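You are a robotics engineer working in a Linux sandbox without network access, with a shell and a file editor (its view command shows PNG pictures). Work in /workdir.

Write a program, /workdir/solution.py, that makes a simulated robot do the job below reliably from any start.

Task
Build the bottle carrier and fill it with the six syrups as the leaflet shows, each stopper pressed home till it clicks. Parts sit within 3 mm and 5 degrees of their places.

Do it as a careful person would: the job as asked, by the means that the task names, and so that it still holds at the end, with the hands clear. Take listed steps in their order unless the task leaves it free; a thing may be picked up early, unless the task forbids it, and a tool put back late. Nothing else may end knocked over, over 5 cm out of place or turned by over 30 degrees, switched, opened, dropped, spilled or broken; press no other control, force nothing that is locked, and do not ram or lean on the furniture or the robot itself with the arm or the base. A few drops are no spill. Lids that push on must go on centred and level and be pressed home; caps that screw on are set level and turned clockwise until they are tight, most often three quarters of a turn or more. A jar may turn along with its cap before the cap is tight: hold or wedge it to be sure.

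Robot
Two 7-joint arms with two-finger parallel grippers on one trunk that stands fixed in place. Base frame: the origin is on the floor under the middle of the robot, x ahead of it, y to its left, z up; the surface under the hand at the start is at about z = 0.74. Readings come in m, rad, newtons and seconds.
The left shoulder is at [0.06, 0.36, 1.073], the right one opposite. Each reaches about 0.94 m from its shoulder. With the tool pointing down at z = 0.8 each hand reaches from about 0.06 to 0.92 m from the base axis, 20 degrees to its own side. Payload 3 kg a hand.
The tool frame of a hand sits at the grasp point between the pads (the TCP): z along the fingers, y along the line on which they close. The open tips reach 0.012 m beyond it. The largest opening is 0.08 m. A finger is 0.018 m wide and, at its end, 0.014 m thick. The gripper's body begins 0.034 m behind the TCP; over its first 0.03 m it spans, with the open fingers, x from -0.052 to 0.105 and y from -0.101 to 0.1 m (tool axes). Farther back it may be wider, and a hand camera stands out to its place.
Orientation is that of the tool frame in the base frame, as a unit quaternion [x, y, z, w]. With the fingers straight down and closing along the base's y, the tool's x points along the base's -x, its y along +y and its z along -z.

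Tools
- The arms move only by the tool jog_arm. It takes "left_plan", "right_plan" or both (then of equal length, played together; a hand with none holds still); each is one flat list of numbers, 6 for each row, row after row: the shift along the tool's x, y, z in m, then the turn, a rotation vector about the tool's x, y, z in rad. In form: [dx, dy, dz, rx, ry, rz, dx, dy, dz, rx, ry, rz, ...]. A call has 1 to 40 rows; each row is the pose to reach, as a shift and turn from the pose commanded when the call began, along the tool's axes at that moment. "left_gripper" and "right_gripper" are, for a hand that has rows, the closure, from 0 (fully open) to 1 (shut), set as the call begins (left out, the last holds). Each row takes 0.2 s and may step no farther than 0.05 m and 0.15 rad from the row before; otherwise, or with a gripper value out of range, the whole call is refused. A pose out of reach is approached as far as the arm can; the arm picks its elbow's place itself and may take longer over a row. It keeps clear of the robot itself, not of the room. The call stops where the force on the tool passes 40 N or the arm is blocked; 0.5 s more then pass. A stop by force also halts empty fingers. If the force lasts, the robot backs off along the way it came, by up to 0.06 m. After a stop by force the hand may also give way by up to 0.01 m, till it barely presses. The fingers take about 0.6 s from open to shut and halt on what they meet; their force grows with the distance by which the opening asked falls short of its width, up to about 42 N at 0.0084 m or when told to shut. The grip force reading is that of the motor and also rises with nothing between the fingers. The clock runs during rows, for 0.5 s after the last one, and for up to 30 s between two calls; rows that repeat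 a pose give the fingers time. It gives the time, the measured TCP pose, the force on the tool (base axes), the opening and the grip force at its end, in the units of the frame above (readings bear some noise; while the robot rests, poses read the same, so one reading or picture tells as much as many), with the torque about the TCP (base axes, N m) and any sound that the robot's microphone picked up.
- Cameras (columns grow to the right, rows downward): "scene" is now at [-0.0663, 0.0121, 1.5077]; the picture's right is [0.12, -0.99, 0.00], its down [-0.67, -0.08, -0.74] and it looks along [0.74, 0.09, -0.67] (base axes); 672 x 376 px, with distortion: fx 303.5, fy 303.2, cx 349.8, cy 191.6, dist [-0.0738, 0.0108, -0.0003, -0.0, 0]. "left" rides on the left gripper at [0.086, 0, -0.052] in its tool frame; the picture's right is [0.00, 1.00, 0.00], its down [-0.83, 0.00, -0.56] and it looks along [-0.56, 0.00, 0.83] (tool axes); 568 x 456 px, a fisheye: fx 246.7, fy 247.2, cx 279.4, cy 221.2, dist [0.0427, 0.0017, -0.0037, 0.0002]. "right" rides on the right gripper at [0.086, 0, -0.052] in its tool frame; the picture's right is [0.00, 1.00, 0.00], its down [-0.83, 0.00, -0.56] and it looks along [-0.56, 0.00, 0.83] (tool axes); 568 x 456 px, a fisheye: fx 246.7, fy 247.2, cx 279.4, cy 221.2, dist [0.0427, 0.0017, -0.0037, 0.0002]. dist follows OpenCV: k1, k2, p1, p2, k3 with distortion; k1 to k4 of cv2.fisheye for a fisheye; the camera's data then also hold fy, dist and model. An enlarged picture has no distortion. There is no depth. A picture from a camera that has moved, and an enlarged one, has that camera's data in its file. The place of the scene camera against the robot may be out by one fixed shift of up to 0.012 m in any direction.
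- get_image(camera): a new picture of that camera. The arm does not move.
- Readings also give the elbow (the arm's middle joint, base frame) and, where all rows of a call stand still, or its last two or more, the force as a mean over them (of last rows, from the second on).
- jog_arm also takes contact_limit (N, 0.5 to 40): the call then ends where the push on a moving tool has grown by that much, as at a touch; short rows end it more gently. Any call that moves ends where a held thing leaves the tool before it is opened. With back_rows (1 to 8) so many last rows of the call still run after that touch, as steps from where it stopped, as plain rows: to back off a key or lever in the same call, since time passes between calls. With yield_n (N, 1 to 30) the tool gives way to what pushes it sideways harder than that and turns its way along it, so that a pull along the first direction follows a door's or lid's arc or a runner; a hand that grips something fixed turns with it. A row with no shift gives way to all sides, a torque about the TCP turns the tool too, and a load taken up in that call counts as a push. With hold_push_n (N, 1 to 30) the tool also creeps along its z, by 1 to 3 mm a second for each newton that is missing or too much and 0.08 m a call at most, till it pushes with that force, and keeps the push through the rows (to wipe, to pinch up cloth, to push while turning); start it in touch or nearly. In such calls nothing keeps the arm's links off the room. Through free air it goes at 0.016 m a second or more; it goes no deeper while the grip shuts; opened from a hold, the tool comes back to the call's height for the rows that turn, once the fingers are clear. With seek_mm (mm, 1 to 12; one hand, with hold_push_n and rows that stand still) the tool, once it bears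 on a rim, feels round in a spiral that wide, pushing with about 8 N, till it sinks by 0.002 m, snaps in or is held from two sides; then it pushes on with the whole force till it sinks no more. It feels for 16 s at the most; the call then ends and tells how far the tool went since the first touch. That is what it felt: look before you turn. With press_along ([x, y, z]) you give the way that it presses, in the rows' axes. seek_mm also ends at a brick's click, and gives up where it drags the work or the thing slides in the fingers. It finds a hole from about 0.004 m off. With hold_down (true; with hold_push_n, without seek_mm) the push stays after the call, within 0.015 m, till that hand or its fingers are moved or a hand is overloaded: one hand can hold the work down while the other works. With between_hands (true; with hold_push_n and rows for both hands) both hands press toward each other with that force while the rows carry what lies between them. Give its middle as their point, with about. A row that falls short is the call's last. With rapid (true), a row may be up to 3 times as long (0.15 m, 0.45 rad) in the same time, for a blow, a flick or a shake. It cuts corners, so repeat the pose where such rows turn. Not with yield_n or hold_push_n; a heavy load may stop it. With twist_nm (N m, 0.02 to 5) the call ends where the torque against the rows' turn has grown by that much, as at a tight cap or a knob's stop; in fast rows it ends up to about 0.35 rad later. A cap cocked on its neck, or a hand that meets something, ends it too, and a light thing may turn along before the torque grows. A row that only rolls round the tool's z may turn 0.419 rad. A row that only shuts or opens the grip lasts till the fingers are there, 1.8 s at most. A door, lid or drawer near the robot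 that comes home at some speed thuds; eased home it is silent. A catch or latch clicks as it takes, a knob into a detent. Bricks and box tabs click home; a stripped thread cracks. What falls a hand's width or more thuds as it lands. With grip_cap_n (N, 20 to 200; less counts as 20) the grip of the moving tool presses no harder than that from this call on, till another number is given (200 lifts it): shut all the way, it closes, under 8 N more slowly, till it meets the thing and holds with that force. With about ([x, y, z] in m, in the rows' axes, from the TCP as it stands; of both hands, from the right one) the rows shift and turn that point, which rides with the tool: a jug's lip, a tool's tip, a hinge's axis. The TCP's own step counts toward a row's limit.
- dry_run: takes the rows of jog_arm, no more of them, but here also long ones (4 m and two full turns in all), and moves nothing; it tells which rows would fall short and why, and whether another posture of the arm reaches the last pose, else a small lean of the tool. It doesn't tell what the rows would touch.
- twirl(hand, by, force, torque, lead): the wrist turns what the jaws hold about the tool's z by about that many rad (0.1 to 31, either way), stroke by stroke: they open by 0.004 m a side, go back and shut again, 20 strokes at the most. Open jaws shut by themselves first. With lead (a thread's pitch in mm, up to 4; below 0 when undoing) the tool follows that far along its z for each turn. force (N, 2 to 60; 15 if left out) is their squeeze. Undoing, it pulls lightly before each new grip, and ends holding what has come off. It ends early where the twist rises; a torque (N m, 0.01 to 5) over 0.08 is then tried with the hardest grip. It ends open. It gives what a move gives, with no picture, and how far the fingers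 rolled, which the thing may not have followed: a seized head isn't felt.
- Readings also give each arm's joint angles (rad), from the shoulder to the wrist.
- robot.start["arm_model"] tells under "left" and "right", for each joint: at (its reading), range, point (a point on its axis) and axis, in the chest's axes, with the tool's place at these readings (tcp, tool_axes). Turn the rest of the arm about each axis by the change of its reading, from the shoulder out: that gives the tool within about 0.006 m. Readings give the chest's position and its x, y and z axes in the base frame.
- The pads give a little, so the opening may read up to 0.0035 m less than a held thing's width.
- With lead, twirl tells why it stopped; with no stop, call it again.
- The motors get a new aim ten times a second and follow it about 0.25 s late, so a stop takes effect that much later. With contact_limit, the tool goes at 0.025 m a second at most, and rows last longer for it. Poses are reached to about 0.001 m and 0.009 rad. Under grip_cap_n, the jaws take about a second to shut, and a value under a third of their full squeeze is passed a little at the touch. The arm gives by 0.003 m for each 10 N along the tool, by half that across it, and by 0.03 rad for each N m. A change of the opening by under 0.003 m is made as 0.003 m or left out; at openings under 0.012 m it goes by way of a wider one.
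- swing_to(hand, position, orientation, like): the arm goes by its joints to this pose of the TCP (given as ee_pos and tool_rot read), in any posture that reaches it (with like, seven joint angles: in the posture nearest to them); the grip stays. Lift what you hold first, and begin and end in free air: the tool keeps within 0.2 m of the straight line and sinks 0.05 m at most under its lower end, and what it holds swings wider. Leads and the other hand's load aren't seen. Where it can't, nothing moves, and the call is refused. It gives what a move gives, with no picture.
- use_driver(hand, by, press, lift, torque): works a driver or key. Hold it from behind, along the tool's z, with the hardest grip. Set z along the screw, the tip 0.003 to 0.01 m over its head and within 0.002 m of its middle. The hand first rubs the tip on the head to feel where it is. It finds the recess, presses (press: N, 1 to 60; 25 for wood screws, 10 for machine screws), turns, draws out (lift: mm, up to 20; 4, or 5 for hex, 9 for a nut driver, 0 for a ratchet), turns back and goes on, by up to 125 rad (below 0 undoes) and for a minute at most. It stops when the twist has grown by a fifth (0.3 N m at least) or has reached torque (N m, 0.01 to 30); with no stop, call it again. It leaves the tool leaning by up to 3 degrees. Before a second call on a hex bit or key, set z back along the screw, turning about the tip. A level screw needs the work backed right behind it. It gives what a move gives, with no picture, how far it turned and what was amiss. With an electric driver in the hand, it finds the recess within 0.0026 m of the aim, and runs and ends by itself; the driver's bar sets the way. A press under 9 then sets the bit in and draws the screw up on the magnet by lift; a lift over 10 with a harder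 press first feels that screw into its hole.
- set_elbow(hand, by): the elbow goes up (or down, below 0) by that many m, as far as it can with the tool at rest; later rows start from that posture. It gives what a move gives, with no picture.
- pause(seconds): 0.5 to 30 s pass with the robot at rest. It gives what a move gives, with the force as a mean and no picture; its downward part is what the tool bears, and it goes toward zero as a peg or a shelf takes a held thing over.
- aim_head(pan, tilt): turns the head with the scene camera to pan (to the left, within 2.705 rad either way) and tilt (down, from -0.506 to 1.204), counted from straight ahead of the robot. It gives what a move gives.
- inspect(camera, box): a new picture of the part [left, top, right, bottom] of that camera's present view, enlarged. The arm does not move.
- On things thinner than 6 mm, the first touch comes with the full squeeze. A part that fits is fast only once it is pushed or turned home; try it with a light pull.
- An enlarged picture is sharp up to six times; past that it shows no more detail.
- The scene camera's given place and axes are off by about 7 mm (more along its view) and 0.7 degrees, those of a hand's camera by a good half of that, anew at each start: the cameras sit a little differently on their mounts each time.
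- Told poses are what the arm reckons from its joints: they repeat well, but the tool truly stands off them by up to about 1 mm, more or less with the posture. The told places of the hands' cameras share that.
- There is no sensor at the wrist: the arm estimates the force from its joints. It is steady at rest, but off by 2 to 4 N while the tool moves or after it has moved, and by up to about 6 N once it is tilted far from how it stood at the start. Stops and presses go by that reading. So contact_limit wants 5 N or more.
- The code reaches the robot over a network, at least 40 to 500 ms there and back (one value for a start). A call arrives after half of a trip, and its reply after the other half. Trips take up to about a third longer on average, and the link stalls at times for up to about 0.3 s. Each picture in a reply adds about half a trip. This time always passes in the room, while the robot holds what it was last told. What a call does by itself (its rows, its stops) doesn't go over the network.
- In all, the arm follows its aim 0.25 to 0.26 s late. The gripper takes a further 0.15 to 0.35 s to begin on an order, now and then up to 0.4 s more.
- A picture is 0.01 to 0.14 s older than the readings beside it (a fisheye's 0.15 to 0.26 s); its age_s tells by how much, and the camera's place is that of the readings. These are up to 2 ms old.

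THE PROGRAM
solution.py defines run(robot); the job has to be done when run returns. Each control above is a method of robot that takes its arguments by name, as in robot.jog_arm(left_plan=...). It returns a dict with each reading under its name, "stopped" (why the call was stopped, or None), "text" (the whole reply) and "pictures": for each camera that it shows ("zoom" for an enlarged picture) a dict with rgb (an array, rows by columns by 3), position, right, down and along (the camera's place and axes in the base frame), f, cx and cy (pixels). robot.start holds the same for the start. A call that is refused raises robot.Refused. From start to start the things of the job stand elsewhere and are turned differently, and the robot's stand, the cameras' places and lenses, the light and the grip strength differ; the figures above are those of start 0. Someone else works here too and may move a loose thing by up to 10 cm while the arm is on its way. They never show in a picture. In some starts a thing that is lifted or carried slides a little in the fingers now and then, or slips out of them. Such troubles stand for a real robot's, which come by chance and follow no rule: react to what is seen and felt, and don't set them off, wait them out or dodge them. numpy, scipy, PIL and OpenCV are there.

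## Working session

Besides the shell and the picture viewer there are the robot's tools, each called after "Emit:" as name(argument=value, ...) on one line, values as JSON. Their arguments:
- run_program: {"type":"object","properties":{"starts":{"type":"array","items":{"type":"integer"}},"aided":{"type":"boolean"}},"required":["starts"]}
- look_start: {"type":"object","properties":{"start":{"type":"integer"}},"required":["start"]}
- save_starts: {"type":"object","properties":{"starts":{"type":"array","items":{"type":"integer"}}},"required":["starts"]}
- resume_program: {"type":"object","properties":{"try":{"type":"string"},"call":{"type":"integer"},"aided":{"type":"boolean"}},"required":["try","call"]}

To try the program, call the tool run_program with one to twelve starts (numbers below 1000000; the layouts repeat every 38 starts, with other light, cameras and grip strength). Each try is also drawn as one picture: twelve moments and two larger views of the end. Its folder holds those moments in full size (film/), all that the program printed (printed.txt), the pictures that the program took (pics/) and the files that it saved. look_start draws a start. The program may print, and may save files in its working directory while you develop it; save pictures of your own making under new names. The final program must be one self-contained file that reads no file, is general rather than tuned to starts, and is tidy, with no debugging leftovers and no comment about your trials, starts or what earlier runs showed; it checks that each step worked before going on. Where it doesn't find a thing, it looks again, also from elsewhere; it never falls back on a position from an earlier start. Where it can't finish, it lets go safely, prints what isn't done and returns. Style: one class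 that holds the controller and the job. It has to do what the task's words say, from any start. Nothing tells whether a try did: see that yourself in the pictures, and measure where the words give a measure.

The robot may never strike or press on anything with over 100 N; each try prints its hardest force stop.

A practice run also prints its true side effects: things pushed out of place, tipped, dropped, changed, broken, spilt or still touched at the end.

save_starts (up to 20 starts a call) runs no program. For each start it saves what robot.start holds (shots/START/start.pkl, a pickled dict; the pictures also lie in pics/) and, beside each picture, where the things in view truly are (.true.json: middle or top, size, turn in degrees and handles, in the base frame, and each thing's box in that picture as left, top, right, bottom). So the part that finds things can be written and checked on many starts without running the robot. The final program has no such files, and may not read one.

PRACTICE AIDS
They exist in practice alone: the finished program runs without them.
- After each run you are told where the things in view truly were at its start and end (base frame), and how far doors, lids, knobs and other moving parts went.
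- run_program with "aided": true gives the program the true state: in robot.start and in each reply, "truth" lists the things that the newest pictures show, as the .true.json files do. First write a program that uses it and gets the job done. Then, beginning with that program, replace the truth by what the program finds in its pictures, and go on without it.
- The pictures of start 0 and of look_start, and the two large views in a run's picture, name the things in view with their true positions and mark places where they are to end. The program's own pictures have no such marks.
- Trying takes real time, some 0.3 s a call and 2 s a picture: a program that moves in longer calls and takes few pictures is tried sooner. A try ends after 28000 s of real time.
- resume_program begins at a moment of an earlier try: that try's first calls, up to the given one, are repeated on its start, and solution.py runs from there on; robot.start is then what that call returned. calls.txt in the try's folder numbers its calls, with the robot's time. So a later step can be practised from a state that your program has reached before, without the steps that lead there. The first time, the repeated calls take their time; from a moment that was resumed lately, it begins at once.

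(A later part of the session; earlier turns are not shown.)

View /tmp/ends3.png

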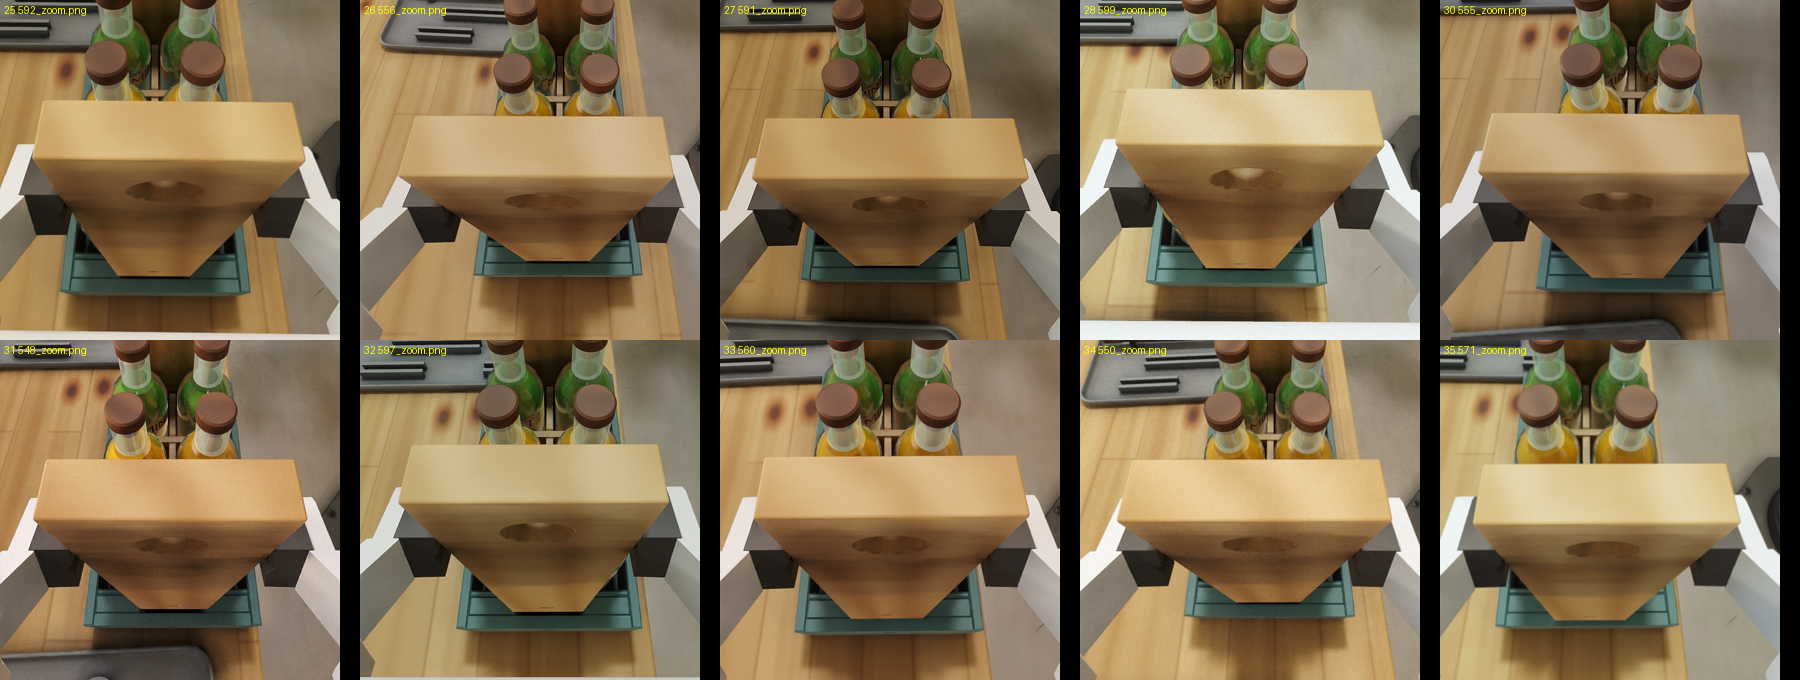

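```bash
cd /workdir && python3 - <<'E'
from PIL import Image, ImageDraw
import glob, json, numpy as np
S=[25,26,27,28,30,31,32,33,34,35]
W,H=360,340
M=Image.new('RGB',(W*5,H*2))
for i,s in enumerate(S):
    fs=sorted(glob.glob(f'runs/035_start{s}/pics/*_zoom.png'),key=lambda f:int(f.split('/')[-1].split('_')[0]))
    J=[json.load(open(f[:-3]+'json')) for f in fs]
    k=next(k for k,j in enumerate(J) if k>len(J)*.5 and j['position'][1]<-0.08 and j['position'][2]<.95)
    k=min((k-1,k-2),key=lambda k:J[k]['f'])
    im=Image.open(fs[k]).convert('RGB'); im.thumbnail((W,H)); ImageDraw.Draw(im).text((4,4),f'{s} {fs[k].split("/")[-1]}',fill=(255,255,0))
    M.paste(im,(i%5*W,i//5*H))
M.save('/tmp/ends3.png')
E
```

```text
(no output)
```

View /tmp/ends3.png

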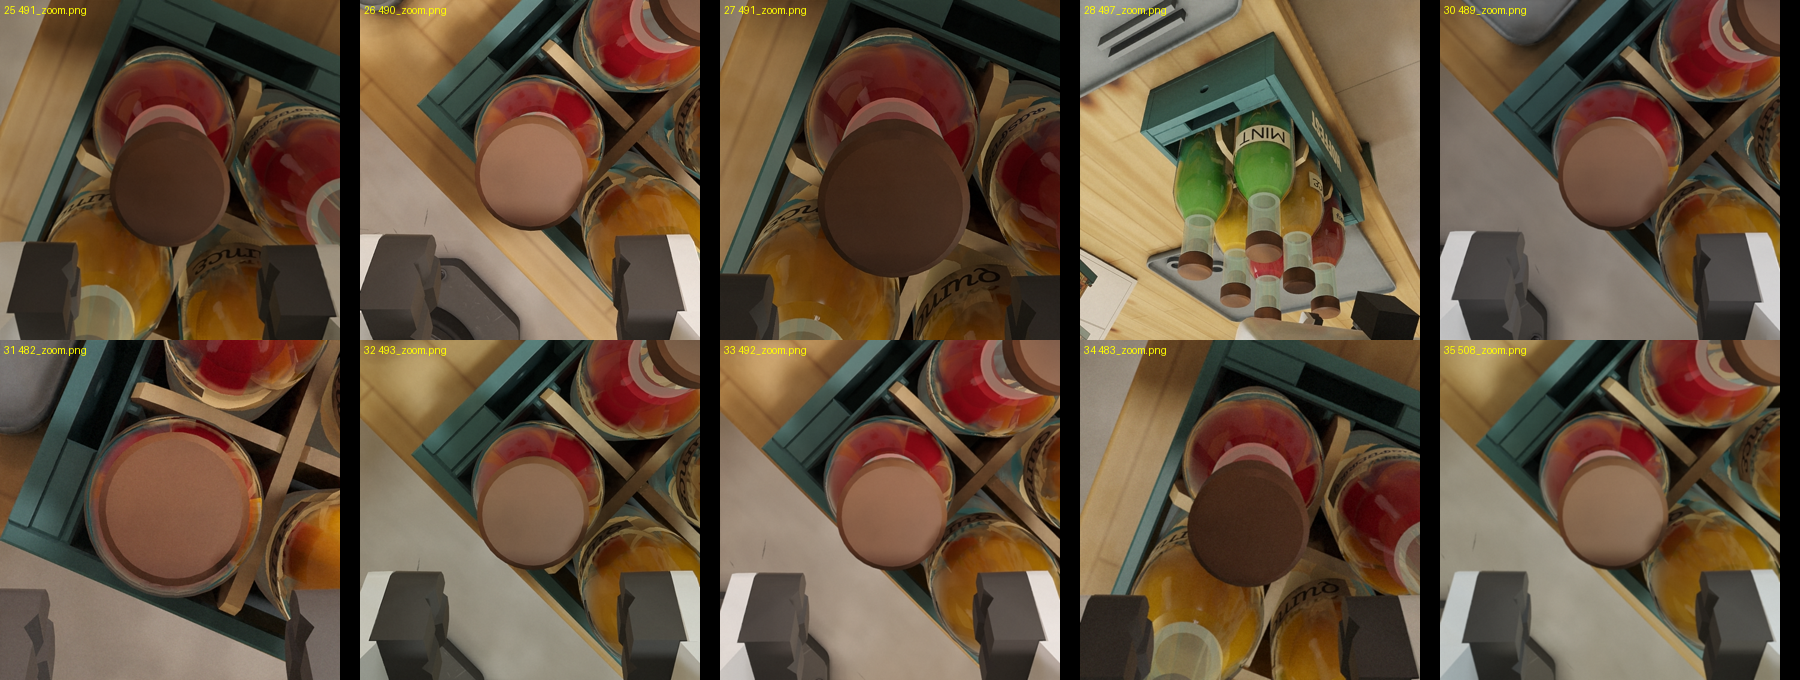

